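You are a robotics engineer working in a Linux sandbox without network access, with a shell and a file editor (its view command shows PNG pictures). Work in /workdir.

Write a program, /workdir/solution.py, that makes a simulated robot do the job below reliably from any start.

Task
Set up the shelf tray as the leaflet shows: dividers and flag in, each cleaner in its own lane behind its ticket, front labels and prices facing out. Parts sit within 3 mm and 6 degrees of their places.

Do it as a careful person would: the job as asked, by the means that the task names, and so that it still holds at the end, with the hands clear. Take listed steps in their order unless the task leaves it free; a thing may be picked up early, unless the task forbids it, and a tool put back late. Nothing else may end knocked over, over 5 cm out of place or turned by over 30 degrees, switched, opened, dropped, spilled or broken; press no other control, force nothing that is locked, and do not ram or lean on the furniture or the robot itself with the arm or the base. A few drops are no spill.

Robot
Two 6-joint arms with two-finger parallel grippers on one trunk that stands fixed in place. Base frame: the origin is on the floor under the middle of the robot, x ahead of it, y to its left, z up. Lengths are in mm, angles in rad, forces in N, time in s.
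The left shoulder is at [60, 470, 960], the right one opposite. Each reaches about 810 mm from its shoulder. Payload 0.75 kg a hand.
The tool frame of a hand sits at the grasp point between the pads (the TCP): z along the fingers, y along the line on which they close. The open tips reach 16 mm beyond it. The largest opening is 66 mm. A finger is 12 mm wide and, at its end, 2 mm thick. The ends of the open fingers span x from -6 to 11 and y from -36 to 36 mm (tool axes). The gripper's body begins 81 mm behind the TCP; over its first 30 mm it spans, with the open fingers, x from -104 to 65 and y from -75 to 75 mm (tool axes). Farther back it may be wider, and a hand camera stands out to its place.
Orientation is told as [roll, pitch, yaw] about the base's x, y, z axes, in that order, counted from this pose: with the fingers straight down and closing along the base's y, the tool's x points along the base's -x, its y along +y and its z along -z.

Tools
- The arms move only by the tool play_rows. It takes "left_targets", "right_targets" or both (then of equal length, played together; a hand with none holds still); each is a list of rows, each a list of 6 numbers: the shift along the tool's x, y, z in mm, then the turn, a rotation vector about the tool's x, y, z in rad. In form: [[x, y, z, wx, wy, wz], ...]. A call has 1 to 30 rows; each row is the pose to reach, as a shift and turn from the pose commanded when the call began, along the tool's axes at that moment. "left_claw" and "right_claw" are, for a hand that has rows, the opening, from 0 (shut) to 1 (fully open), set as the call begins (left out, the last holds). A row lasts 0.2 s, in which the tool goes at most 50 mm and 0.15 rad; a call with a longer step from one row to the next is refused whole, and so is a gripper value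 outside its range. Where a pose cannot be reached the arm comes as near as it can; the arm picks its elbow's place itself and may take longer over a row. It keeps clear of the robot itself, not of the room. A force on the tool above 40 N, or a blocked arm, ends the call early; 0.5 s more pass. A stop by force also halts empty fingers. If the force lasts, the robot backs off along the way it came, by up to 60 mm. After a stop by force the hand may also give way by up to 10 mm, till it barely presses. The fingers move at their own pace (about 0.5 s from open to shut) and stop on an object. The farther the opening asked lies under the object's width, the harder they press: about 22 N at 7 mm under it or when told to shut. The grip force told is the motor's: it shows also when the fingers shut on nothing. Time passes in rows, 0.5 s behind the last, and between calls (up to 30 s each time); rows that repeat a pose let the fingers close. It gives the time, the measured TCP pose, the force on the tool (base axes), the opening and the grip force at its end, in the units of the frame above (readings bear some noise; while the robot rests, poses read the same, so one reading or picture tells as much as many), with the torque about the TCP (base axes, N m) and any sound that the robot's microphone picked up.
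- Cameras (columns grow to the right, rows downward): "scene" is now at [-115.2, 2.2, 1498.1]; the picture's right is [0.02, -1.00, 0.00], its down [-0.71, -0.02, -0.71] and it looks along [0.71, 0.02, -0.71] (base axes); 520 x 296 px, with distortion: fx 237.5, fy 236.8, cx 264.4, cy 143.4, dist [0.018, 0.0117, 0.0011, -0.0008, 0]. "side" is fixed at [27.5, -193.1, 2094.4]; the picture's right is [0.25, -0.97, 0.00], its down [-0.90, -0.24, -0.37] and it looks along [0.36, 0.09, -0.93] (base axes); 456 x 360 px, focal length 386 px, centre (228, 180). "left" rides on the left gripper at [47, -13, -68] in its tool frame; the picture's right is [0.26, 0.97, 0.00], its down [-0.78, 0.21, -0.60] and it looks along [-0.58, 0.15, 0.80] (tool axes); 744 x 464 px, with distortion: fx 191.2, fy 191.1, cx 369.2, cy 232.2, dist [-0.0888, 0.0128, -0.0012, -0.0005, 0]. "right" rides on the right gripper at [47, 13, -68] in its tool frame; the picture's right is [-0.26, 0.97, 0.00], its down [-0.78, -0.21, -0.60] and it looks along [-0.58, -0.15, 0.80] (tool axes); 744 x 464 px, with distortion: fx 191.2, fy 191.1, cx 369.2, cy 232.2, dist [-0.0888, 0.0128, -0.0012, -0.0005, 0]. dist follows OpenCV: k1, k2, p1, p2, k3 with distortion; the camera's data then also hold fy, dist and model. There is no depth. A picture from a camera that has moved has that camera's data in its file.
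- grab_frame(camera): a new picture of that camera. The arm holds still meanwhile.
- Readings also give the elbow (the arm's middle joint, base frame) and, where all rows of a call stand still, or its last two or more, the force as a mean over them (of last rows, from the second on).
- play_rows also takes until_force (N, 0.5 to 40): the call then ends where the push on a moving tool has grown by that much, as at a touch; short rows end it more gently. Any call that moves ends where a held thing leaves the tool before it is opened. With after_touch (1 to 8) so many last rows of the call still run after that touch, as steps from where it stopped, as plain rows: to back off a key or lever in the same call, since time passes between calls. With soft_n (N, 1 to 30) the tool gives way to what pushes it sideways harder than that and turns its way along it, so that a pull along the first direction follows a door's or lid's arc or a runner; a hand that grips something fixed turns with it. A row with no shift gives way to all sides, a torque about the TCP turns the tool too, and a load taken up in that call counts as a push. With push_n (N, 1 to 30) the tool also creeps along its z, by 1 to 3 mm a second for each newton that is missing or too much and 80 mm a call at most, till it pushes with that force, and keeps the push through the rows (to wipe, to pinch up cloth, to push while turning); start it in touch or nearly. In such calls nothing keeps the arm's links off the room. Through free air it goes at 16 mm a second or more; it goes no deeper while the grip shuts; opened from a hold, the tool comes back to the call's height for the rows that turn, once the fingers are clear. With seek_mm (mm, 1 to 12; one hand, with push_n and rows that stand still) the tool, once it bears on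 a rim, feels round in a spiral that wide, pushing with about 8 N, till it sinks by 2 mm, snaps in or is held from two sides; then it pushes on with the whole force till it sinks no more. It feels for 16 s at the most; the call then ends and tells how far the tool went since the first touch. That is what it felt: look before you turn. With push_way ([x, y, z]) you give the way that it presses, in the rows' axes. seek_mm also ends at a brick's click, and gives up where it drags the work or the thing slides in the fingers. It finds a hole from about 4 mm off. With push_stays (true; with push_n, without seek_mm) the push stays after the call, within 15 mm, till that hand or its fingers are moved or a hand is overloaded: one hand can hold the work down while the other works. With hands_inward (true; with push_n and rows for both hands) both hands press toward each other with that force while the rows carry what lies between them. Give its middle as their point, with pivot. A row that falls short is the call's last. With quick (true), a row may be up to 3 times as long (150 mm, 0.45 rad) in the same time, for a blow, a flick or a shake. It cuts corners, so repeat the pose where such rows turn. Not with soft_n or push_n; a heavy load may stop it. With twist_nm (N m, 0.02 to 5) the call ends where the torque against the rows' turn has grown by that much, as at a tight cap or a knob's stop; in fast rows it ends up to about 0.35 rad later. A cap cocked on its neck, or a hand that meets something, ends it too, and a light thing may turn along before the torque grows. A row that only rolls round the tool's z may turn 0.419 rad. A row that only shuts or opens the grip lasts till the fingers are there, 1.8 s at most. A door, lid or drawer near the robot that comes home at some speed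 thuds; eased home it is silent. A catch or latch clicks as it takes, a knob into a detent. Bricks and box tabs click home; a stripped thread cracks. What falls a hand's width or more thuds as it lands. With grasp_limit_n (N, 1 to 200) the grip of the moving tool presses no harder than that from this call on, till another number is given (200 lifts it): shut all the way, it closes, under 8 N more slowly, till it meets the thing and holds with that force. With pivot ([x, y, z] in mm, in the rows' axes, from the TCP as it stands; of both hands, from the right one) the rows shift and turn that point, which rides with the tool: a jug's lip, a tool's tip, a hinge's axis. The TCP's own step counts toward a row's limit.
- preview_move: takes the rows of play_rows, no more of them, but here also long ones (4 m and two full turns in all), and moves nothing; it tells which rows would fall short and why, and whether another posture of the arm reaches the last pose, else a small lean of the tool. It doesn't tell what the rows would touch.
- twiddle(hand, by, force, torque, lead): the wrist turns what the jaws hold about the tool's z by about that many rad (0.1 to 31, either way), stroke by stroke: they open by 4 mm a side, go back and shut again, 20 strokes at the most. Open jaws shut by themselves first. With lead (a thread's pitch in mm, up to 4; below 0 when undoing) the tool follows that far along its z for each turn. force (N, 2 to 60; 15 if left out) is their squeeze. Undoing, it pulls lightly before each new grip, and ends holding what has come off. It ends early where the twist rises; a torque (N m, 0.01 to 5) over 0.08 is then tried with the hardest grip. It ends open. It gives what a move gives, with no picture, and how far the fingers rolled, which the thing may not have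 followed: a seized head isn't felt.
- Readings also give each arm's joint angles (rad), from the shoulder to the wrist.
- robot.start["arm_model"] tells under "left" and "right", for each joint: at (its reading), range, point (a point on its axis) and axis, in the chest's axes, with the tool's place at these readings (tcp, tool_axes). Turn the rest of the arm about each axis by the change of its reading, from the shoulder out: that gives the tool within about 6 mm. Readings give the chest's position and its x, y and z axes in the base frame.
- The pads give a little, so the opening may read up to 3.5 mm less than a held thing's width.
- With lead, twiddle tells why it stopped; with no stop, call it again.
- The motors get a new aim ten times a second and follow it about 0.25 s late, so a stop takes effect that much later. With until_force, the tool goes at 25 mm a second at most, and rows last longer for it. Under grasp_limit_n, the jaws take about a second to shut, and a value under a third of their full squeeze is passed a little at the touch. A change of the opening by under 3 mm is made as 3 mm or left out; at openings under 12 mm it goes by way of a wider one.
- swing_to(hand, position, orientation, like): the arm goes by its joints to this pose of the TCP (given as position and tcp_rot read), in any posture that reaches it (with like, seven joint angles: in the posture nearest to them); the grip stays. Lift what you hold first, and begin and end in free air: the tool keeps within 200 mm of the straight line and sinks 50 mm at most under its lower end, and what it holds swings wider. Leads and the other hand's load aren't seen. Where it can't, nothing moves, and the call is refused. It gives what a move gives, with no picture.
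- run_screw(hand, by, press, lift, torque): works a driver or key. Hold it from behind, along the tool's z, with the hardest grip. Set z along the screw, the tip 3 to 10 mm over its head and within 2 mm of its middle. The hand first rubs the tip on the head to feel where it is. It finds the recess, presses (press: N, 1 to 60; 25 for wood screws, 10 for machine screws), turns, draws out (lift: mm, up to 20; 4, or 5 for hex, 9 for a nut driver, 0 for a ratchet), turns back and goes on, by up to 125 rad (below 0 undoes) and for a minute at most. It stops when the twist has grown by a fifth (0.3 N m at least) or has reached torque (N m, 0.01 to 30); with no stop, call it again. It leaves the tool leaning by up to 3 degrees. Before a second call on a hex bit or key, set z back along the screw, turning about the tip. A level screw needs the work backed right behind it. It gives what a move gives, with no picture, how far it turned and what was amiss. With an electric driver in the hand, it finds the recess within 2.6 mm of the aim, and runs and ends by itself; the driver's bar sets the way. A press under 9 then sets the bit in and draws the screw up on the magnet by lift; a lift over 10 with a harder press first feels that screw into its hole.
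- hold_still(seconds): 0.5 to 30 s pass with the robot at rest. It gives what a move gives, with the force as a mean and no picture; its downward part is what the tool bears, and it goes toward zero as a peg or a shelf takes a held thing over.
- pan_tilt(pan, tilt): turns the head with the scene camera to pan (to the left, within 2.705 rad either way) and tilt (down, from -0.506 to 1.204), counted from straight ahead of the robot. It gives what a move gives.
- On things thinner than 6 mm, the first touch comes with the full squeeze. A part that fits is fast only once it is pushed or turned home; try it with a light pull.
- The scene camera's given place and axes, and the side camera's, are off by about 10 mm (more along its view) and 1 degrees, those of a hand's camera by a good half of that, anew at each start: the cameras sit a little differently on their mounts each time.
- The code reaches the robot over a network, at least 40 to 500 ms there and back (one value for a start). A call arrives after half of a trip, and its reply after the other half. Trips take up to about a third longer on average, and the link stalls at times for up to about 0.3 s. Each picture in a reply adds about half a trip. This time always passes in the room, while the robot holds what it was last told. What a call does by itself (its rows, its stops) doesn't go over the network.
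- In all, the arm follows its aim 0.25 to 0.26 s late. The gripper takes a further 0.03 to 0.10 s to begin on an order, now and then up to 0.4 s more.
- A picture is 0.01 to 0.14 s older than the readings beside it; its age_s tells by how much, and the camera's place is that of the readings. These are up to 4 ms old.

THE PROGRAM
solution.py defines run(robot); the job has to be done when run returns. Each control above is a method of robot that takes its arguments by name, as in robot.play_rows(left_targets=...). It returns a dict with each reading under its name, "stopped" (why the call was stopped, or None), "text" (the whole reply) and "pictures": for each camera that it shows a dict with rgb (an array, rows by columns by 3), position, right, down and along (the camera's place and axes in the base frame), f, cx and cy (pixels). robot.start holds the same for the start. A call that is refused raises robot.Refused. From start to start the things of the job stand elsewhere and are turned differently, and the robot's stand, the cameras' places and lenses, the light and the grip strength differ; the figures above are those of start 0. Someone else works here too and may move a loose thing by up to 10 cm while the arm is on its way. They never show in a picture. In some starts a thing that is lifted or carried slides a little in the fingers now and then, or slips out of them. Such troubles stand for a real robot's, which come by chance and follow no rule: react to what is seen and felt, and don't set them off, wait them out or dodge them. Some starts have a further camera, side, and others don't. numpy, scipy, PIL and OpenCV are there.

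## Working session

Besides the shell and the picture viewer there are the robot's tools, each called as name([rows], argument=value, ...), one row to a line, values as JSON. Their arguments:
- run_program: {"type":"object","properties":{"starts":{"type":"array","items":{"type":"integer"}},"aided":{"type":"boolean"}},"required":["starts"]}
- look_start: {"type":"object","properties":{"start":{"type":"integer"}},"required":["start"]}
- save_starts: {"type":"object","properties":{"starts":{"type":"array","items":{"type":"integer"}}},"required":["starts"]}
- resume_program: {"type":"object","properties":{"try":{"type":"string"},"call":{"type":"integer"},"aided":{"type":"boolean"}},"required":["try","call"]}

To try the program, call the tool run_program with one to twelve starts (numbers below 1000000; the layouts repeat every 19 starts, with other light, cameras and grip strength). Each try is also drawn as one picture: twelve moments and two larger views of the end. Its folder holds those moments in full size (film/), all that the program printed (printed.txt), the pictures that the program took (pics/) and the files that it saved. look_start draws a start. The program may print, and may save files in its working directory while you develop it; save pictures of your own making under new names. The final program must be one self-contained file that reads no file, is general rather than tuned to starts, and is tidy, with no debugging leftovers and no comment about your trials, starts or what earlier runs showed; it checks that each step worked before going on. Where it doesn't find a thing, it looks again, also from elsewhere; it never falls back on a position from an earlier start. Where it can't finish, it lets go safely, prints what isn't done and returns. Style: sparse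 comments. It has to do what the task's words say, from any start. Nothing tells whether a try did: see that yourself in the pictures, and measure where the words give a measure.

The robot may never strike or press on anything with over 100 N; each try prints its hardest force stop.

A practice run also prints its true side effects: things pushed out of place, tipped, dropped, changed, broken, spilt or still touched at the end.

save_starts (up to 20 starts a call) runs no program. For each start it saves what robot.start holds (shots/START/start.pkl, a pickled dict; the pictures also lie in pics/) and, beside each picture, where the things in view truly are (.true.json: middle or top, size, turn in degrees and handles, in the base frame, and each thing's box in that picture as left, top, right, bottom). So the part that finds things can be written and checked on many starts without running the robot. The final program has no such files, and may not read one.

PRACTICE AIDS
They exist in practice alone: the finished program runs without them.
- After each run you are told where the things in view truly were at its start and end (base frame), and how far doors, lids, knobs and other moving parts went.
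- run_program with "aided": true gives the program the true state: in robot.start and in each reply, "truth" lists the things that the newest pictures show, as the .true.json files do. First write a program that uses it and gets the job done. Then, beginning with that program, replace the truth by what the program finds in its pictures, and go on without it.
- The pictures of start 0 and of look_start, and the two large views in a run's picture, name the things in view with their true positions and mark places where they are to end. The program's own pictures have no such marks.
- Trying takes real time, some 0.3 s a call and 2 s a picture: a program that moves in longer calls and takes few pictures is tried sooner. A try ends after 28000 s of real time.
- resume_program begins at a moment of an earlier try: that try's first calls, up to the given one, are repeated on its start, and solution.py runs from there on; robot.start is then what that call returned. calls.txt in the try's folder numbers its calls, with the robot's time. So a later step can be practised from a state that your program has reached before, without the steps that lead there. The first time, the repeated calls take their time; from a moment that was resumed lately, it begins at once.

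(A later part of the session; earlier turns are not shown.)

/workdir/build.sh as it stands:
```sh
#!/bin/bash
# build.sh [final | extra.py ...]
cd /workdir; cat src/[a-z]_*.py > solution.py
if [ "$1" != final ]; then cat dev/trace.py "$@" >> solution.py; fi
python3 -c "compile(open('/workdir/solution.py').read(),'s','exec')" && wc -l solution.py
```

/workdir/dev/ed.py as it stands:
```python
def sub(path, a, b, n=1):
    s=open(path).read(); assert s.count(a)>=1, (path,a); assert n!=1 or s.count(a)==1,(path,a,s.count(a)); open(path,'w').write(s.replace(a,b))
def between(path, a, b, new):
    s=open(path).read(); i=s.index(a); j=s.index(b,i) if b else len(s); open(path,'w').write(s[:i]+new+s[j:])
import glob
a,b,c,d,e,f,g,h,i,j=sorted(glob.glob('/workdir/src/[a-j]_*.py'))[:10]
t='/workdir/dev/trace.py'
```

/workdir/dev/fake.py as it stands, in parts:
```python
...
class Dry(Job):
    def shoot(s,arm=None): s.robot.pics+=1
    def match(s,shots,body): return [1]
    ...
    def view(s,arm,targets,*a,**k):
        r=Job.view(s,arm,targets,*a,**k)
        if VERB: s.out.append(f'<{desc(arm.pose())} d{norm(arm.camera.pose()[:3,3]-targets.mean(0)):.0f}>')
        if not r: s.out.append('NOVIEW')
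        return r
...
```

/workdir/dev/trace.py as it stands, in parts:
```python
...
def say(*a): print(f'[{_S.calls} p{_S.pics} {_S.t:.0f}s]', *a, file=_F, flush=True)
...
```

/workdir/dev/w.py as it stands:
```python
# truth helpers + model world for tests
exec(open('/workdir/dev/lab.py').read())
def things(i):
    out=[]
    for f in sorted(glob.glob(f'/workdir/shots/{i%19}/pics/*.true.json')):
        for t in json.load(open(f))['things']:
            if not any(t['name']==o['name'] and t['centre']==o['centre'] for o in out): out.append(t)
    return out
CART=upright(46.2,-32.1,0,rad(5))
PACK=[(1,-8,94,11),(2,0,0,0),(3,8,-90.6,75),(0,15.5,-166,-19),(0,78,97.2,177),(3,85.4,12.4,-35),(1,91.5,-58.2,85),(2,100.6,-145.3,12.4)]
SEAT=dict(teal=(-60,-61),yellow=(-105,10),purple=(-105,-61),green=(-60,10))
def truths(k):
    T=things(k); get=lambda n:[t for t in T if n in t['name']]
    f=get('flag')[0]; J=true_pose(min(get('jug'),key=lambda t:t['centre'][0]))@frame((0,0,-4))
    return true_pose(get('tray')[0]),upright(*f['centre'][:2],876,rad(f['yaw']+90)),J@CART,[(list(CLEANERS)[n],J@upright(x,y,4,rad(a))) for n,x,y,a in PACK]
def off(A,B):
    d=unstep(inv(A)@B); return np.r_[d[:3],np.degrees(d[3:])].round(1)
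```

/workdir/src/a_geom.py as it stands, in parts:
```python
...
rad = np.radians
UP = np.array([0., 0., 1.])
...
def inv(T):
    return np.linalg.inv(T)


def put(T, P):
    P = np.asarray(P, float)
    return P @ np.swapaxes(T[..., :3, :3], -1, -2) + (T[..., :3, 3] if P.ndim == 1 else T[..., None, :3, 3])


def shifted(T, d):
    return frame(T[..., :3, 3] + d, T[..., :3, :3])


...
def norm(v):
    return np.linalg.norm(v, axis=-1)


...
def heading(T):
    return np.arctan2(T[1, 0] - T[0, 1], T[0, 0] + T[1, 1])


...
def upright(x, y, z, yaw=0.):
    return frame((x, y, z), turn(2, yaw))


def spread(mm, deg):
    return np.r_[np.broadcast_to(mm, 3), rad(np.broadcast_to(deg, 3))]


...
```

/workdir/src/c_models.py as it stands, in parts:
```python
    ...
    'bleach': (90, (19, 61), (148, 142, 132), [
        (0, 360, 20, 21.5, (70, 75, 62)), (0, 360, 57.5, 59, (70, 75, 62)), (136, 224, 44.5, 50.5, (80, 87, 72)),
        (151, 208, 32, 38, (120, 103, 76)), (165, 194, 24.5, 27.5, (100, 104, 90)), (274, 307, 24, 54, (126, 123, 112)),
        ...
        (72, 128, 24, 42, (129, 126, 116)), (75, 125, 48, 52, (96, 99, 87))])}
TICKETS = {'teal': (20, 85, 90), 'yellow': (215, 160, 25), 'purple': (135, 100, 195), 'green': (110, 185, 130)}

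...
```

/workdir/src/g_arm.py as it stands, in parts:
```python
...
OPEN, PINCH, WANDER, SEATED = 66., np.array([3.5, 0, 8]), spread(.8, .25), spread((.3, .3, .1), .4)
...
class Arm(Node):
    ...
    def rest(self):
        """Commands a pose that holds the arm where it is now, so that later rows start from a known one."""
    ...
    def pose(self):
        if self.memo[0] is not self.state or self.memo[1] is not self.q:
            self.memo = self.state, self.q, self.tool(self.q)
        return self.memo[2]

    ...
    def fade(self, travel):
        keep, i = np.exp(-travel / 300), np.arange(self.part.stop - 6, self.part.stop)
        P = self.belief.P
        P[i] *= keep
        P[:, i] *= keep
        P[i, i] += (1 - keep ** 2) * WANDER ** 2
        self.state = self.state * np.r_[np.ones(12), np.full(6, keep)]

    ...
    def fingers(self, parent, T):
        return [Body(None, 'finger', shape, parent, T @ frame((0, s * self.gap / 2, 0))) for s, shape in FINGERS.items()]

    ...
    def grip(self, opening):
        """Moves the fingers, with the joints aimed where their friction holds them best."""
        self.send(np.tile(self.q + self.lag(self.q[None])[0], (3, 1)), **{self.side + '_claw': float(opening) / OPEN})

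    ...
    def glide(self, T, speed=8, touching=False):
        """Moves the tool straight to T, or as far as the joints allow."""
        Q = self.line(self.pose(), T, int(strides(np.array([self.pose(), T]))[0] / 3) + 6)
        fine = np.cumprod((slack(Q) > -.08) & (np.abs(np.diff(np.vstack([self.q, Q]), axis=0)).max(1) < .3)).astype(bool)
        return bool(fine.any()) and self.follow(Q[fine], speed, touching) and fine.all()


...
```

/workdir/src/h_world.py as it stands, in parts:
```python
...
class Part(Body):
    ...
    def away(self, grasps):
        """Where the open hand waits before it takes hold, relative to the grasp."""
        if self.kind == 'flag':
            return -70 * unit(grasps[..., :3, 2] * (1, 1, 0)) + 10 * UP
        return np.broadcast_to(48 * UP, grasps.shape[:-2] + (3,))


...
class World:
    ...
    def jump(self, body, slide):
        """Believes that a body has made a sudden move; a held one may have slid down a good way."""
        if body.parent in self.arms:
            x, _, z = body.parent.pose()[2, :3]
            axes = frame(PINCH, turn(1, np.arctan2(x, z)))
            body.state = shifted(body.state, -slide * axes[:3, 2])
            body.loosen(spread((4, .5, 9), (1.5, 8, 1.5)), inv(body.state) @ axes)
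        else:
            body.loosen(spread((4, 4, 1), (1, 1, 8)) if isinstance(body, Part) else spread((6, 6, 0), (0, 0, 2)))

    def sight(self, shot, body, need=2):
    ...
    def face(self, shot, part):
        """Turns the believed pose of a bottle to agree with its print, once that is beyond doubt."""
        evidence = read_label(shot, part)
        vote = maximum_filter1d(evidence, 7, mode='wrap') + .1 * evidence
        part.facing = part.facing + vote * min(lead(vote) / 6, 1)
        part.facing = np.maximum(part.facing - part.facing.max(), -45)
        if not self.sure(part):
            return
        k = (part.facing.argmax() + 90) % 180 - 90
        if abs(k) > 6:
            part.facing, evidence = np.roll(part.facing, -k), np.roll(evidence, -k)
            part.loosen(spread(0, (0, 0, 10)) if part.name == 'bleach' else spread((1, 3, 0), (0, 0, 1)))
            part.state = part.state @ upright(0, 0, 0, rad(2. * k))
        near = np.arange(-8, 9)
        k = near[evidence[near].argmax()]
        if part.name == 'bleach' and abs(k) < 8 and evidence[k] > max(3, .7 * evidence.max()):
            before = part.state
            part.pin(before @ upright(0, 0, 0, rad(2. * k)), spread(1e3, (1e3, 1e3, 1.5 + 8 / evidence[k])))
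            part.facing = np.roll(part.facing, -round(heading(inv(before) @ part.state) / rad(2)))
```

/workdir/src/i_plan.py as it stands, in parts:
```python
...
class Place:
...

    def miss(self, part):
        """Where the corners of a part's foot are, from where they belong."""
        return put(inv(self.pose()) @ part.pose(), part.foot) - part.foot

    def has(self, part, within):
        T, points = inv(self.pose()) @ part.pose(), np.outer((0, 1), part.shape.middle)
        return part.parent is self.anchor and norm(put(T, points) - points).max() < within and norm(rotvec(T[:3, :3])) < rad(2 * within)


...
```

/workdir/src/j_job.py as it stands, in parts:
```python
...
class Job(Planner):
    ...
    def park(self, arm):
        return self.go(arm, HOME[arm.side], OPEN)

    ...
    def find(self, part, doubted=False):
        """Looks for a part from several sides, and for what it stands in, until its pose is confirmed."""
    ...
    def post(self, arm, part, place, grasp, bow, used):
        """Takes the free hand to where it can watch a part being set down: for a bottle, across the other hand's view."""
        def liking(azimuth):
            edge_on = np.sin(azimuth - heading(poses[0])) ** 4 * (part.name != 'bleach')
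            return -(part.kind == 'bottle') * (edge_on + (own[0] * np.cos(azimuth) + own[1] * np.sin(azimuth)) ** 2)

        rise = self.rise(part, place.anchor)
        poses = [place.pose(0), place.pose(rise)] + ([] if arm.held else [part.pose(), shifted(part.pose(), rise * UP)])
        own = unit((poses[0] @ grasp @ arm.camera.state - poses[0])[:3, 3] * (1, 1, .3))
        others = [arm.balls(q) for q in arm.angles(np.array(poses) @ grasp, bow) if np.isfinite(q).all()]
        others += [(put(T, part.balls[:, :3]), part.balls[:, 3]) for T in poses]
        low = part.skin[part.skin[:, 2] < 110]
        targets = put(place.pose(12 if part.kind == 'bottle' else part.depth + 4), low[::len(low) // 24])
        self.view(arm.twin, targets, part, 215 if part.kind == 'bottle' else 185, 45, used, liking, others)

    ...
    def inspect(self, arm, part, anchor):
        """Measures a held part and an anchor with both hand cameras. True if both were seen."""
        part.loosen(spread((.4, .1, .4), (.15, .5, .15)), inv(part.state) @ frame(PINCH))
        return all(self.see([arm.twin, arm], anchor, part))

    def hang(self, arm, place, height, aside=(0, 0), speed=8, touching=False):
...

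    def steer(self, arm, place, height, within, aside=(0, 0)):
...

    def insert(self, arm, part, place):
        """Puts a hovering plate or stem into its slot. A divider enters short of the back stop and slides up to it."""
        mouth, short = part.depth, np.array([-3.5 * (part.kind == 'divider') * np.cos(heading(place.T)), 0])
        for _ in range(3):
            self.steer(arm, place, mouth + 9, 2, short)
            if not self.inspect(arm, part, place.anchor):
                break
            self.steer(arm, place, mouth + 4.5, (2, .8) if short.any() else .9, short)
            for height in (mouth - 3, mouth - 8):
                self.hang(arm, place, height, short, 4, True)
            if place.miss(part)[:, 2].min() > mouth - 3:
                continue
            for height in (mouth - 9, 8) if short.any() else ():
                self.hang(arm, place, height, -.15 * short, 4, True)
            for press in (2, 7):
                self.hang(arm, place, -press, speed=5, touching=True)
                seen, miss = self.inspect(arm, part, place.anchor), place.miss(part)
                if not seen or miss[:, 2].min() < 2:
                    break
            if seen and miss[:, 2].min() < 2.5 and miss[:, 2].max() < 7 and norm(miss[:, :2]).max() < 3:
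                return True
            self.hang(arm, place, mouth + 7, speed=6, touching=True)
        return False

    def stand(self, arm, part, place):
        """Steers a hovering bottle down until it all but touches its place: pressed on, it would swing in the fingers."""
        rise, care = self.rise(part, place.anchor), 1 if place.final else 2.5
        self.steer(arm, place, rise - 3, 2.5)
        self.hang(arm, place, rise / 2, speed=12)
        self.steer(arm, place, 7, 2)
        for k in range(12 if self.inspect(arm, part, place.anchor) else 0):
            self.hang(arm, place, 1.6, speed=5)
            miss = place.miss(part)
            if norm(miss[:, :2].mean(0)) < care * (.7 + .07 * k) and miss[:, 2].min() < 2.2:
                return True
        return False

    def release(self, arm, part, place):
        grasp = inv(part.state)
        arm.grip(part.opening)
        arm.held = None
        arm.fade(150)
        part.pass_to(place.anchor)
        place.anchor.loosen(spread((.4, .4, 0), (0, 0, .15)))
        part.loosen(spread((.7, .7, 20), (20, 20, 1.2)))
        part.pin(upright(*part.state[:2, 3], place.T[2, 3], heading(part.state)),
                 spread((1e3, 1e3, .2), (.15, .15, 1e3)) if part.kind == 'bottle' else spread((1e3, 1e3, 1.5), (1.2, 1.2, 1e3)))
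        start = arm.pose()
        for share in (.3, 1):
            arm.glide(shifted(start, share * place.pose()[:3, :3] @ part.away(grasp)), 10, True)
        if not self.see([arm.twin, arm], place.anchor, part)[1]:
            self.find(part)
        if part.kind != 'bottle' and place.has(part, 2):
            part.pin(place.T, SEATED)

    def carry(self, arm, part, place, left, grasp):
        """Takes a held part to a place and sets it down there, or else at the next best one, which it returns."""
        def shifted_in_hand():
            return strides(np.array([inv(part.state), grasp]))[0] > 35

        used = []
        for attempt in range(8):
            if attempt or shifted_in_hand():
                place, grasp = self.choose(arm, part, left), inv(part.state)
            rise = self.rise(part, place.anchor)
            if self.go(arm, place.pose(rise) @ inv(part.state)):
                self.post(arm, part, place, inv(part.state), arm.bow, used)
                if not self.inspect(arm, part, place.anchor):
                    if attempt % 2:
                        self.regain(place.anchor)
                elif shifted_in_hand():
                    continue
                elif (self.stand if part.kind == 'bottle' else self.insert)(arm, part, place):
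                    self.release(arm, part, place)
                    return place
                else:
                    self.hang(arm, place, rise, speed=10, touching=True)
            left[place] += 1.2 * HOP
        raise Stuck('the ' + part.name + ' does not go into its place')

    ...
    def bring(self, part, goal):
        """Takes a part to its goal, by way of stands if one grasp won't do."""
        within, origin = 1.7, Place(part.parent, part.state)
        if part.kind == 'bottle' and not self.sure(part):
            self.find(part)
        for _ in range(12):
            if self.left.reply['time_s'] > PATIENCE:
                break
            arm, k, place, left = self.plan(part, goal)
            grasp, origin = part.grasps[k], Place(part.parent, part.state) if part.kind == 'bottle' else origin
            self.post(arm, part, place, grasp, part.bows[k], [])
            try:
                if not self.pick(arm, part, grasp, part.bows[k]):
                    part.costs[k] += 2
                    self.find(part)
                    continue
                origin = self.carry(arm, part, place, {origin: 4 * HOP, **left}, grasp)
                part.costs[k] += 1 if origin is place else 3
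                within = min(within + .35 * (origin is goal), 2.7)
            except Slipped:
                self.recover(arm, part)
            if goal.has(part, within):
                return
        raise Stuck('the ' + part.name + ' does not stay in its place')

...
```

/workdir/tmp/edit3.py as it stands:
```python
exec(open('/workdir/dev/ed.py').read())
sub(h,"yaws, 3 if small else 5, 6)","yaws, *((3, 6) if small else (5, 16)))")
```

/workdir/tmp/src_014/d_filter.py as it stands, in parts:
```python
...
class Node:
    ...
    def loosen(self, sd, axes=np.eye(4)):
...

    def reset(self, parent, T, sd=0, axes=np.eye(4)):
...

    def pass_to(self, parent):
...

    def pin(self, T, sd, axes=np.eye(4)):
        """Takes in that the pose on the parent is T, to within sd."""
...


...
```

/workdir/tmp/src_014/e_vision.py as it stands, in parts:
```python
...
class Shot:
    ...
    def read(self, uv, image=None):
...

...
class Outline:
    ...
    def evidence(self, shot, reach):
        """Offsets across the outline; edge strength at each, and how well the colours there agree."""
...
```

```bash
cd /workdir && rm -rf tmp/src_015 && cp -r src tmp/src_015 && cat > tmp/e16.py <<'EOF'
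exec(open('/workdir/dev/ed.py').read())
between(c,"        (0, 360, 20, 21.5, (70, 75, 62))","TICKETS =",'''        (0, 360, 20, 21.5, (70, 75, 62)), (0, 360, 57.5, 59, (70, 75, 62)), (134, 224, 44.5, 50.5, (80, 87, 72)),
        (150, 206, 32, 38, (120, 103, 76)), (164, 194, 24.5, 27.5, (100, 104, 90)), (272, 304, 24, 54, (126, 123, 112)),
        (316, 352, 36, 45, (98, 101, 91)), (366, 420, 27, 52, (152, 148, 152)), (370, 412, 33, 48, (88, 87, 90)),
        (70, 128, 24, 42, (129, 126, 116)), (74, 124, 48, 52, (96, 99, 87))])}
''')
sub(h,'''            part.pin(before @ upright(0, 0, 0, rad(2. * k)), spread(1e3, (1e3, 1e3, 1.5 + 8 / evidence[k])))
''','''            part.loosen(spread(0, (0, 0, .8)))
            part.pin(before @ upright(0, 0, 0, rad(2. * k)), spread(1e3, (1e3, 1e3, 1 + 18 / evidence[k])))
''')
sub(h,'''        else:
            body.loosen(spread((4, 4, 1), (1, 1, 8))''','''        elif body is self.flag:
            body.loosen(spread(.5, (2, 2, 3)))
        else:
            body.loosen(spread((4, 4, 1), (1, 1, 8))''')
sub(i,'''    def miss(self, part):
        """Where the corners of a part's foot are, from where they belong."""
        return put(inv(self.pose()) @ part.pose(), part.foot) - part.foot
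''','''    def miss(self, part, height=0):
        """Where the corners of a part's foot, or points above them, are from where they belong."""
        points = part.foot + height * UP
        return put(inv(self.pose()) @ part.pose(), points) - points
''')
sub(j,'''for a bottle, across the other hand's view."""''','''a tall one, across the other hand's view."""''')
sub(j,'''            edge_on = np.sin(azimuth - heading(poses[0])) ** 4 * (part.name != 'bleach')
            return -(part.kind == 'bottle') * (edge_on + (own[0] * np.cos(azimuth) + own[1] * np.sin(azimuth)) ** 2)
''','''            edge_on = np.sin(azimuth - heading(poses[0])) ** 4 * (part.name not in ('bleach', 'flag'))
            return -(part.kind in ('bottle', 'flag')) * (edge_on + (own[0] * np.cos(azimuth) + own[1] * np.sin(azimuth)) ** 2)
''')
sub(j,'''norm(miss[:, :2]).max() < 3:
                return True
''','''norm(miss[:, :2]).max() < 3:
                return part is not self.flag or self.hover(arm, part, place, 125)
''')
between(j,'    def stand(self, arm','    def carry(','''    def stand(self, arm, part, place):
        """Steers a hovering bottle down onto its place."""
        rise = self.rise(part, place.anchor)
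        self.steer(arm, place, rise - 3, 2.5)
        self.hang(arm, place, rise / 2, speed=12)
        self.steer(arm, place, 7, 2)
        return self.inspect(arm, part, place.anchor) and self.hover(arm, part, place)

    def hover(self, arm, part, place, height=0):
        """Centres a part that all but touches its place: pressed on, it would swing in the fingers."""
        for k in range(12):
            self.hang(arm, place, 1.6, speed=5)
            miss = place.miss(part, height)
            if norm(miss[:, :2].mean(0)) < (1 if place.final else 2.5) * (.7 + .07 * k) and miss[:, 2].min() < 2.2:
                return True
        return False

    def release(self, arm, part, place):
        """Opens the hand, draws it clear and measures where the part has come to rest."""
        grasp, anchor = inv(part.state), place.anchor
        arm.grip(part.opening)
        arm.held = None
        arm.fade(150)
        part.pass_to(anchor)
        anchor.loosen(spread((.4, .4, 0), (0, 0, .15)))
        part.loosen(spread((.7, .7, 20), (20, 20, 1.2)))
        if part is self.flag:
            part.reset(anchor, place.T, spread(.4, (1.2, 1.2, 1.5)))
        else:
            mm, deg = (.2, .15) if part.kind == 'bottle' else (1.5, 1.2)
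            part.pin(upright(*part.state[:2, 3], place.T[2, 3], heading(part.state)), spread((1e3, 1e3, mm), (deg, deg, 1e3)))
        start = arm.pose()
        for share in (.3, 1):
            arm.glide(shifted(start, share * place.pose()[:3, :3] @ part.away(grasp)), 10, True)
        shots = [self.shoot(arm.twin), self.shoot(arm)]
        part.pass_to(None)
        self.match(shots, anchor)
        part.pass_to(anchor)
        if not self.match(shots, part):
            self.find(part)
        if part in self.dividers + self.tickets and place.has(part, 2):
            part.pin(place.T, SEATED)

''')
sub(j,"within, origin = 1.7,","within, origin = 1.3,")
EOF
python3 tmp/e16.py && ./build.sh && grep -n "hang\|stand" dev/fake.py dev/trace.py | cut -c1-160
```

```text
2012 solution.py
dev/fake.py:1:# kinematic stand-in: no pictures, perception = truth; checks the planner on all layouts
dev/trace.py:77:_wrap(Job, 'plan', lambda s, r, part, goal: say('PLAN', part.name, r[0].side, _d(part.pose() @ part.grasps[r[1]]), '>', _d(r[2].pose() @ part.gr
dev/trace.py:85:for _k in ('stand', 'insert'): _wrap(Job, _k, lambda s, r, *a: say(' lower', r))
dev/trace.py:86:_wrap(Job, 'hang', lambda s, r, arm, place, h, *a, **k: h < 3 and say('       foot', place.miss(arm.held).mean(0)))
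```

```bash
cd /workdir && cat tmp/exp1.py; cat dev/e.sh; cat tmp/dryall.sh; df -h /workdir | tail -1; du -sh runs
```

```text
# ---- experiment: deliberate drops of plates; two ways to set a bottle down
_rng = np.random.default_rng(int(_time.time() * 1e6) % 2**31)
_insp = Job.inspect
def _insp2(s, arm, part, anchor):
    if anchor is s.holder and part.kind in ('divider', 'ticket') and not hasattr(part, 'dropped'):
        part.dropped = True
        if _rng.random() < .75:
            say(' DROP', part.name, (inv(anchor.pose()) @ part.pose())[:3, 3], _off(anchor.pose(), part.pose())[3:])
            arm.grip(8); arm.grip(0)
    return _insp(s, arm, part, anchor)
Job.inspect = _insp2
_find = Job.find
def _find2(s, part, doubted=False):
    try: _find(s, part, doubted)
    finally:
        if doubted:
            key = part.name.split()[0]; m = put(part.pose(), part.shape.middle)
            t = min([t for t in _S.truth if key in t['name']], key=lambda t: norm(t['centre'] - m), default=None)
            say(' FELL', part.name, 'bel', m, round(np.degrees(lean(part.pose()))), 'true', t and (t['centre'], t['tilt'], t['yaw']))
Job.find = _find2
_bring = Job.bring
def _bring2(s, part, goal):
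    try: _bring(s, part, goal)
    except Stuck as e:
        say(' SKIP', e)
        for arm in s.arms:
            if arm.held: s.let_go(arm)
Job.bring = _bring2
_standA = Job.stand
def _standB(s, arm, part, place):
    if not place.final or _rng.random() < .5:
        say(' VARIANT A'); return _standA(s, arm, part, place)
    say(' VARIANT B'); rise = s.rise(part, place.anchor)
    s.steer(arm, place, rise - 3, 2.5); s.hang(arm, place, rise / 2, speed=12); s.steer(arm, place, 7, 2)
    for k in range(6):
        if k % 2 == 0 and not s.inspect(arm, part, place.anchor): return False
        s.hang(arm, place, -1.2, speed=5, touching=True); miss = place.miss(part)
        if norm(miss[:, :2].mean(0)) < 1.3 + .1 * k: return True
        s.hang(arm, place, 5, speed=5, touching=True)
    return False
Job.stand = _standB
def _work(s):
    s.survey()
    for part, (x, y) in s.steps():
        goal = Place(s.tray, upright(x, y, FLOOR_Z), final=True); s.bring(part, goal); s.done[part] = goal
    s.review()
Job.work = _work
#!/bin/bash
# e.sh RUN [extra pattern]: main events
grep -E "PLAN|pick False|lower False|FIND|OVERV|LETGO|REVIEW|!!|NOGO|NOVIEW${2:+|$2}" /workdir/runs/$1/trace.txt | sed -E 's/ +/ /g; s/\[ /[/g; s/ [0-9]+s\]/]/; s/\. / /g; s/\.\]/]/g; s/true-bel.*//' | cut -c1-${W:-130}
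cd /workdir; export OMP_NUM_THREADS=1
python3 dev/fake.py "${A:-range(0,10)}" v $@ > tmp/dryA.txt 2>&1 & python3 dev/fake.py "${B:-range(10,19)}" v $@ > tmp/dryB.txt 2>&1; wait
python3 - <<'F'
for f in 'AB':
    L=open(f'/workdir/tmp/dry{f}.txt').read().split('\n')
    for a,b in zip(L[::2],L[1::2]):
        print(a)
        w=b.split(' | ')
        bad=[i for i,x in enumerate(w) if 'NO' in x]
        if bad:
            i=bad[0]; j=max(k for k in range(i+1) if ':' in w[k] or k==0)
            print('     ',len(bad),' | '.join(w[j:i+2]))
        elif 'STUCK' in a: print('     ',' | '.join(x for x in w if ':' in x)[-300:])
F
/dev/vda        252G   14G   69G  17% /
11G	runs
```

```bash
cd /workdir && cat > tmp/exp2.py <<'EOF'

# ---- experiment: the belief of an anchor is shifted, as if the thing had been moved
import os as _os, re as _re
_plan = {0: {0: ('tray', -30, 70, 8), 10: ('carton', 20, -60, 5)}, 1: {1: ('holder', -40, 60, 10), 4: ('holder', -30, -60, -8)},
         2: {7: ('holder', -50, 40, 5), 8: ('tray', 30, -40, -5)}, 3: {5: ('tray', -50, 0, 0), 8: ('carton', -50, 50, -8)}}
_m_ = _re.findall(r'start(\d+)', _os.getcwd())
_bring = Job.bring
def _bring2(s, part, goal):
    if not hasattr(s, 'mode'):
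        key = int(abs(s.robot.start['left_position'][0] * 10) + abs(s.robot.start['right_position'][1] * 10))
        s.mode = int(_m_[0]) % 12 if _m_ else key % 12
        say('MODE', s.mode, _m_)
    move = _plan.get(s.mode, {}).pop(len(s.done), None)
    if move:
        for arm in s.arms: s.park(arm)
        body = getattr(s, move[0]); body.state = body.state @ upright(move[1], move[2], 0, rad(move[3])); say(' SHIFT', move)
    _bring(s, part, goal)
Job.bring = _bring2
EOF
./build.sh final && A="[0,3]" B="[7,12]" bash tmp/dryall.sh; ./build.sh tmp/exp2.py
```

```text
1898 solution.py
0 ok tray [494.  -1.] hops 24 calls 483 rows 4163 pics 275 25s
3 ok tray [471. -22.] hops 22 calls 450 rows 4006 pics 253 25s
7 ok tray [353. -21.] hops 20 calls 412 rows 3667 pics 233 22s
      1 gree:R az87 t24u>az87 t24u q2.00 1,1 | <az-93 t36u d346> | NOVIEW | <az-45 t65u d231>
12 ok tray [428.  52.] hops 22 calls 442 rows 3898 pics 251 24s
2030 solution.py
```

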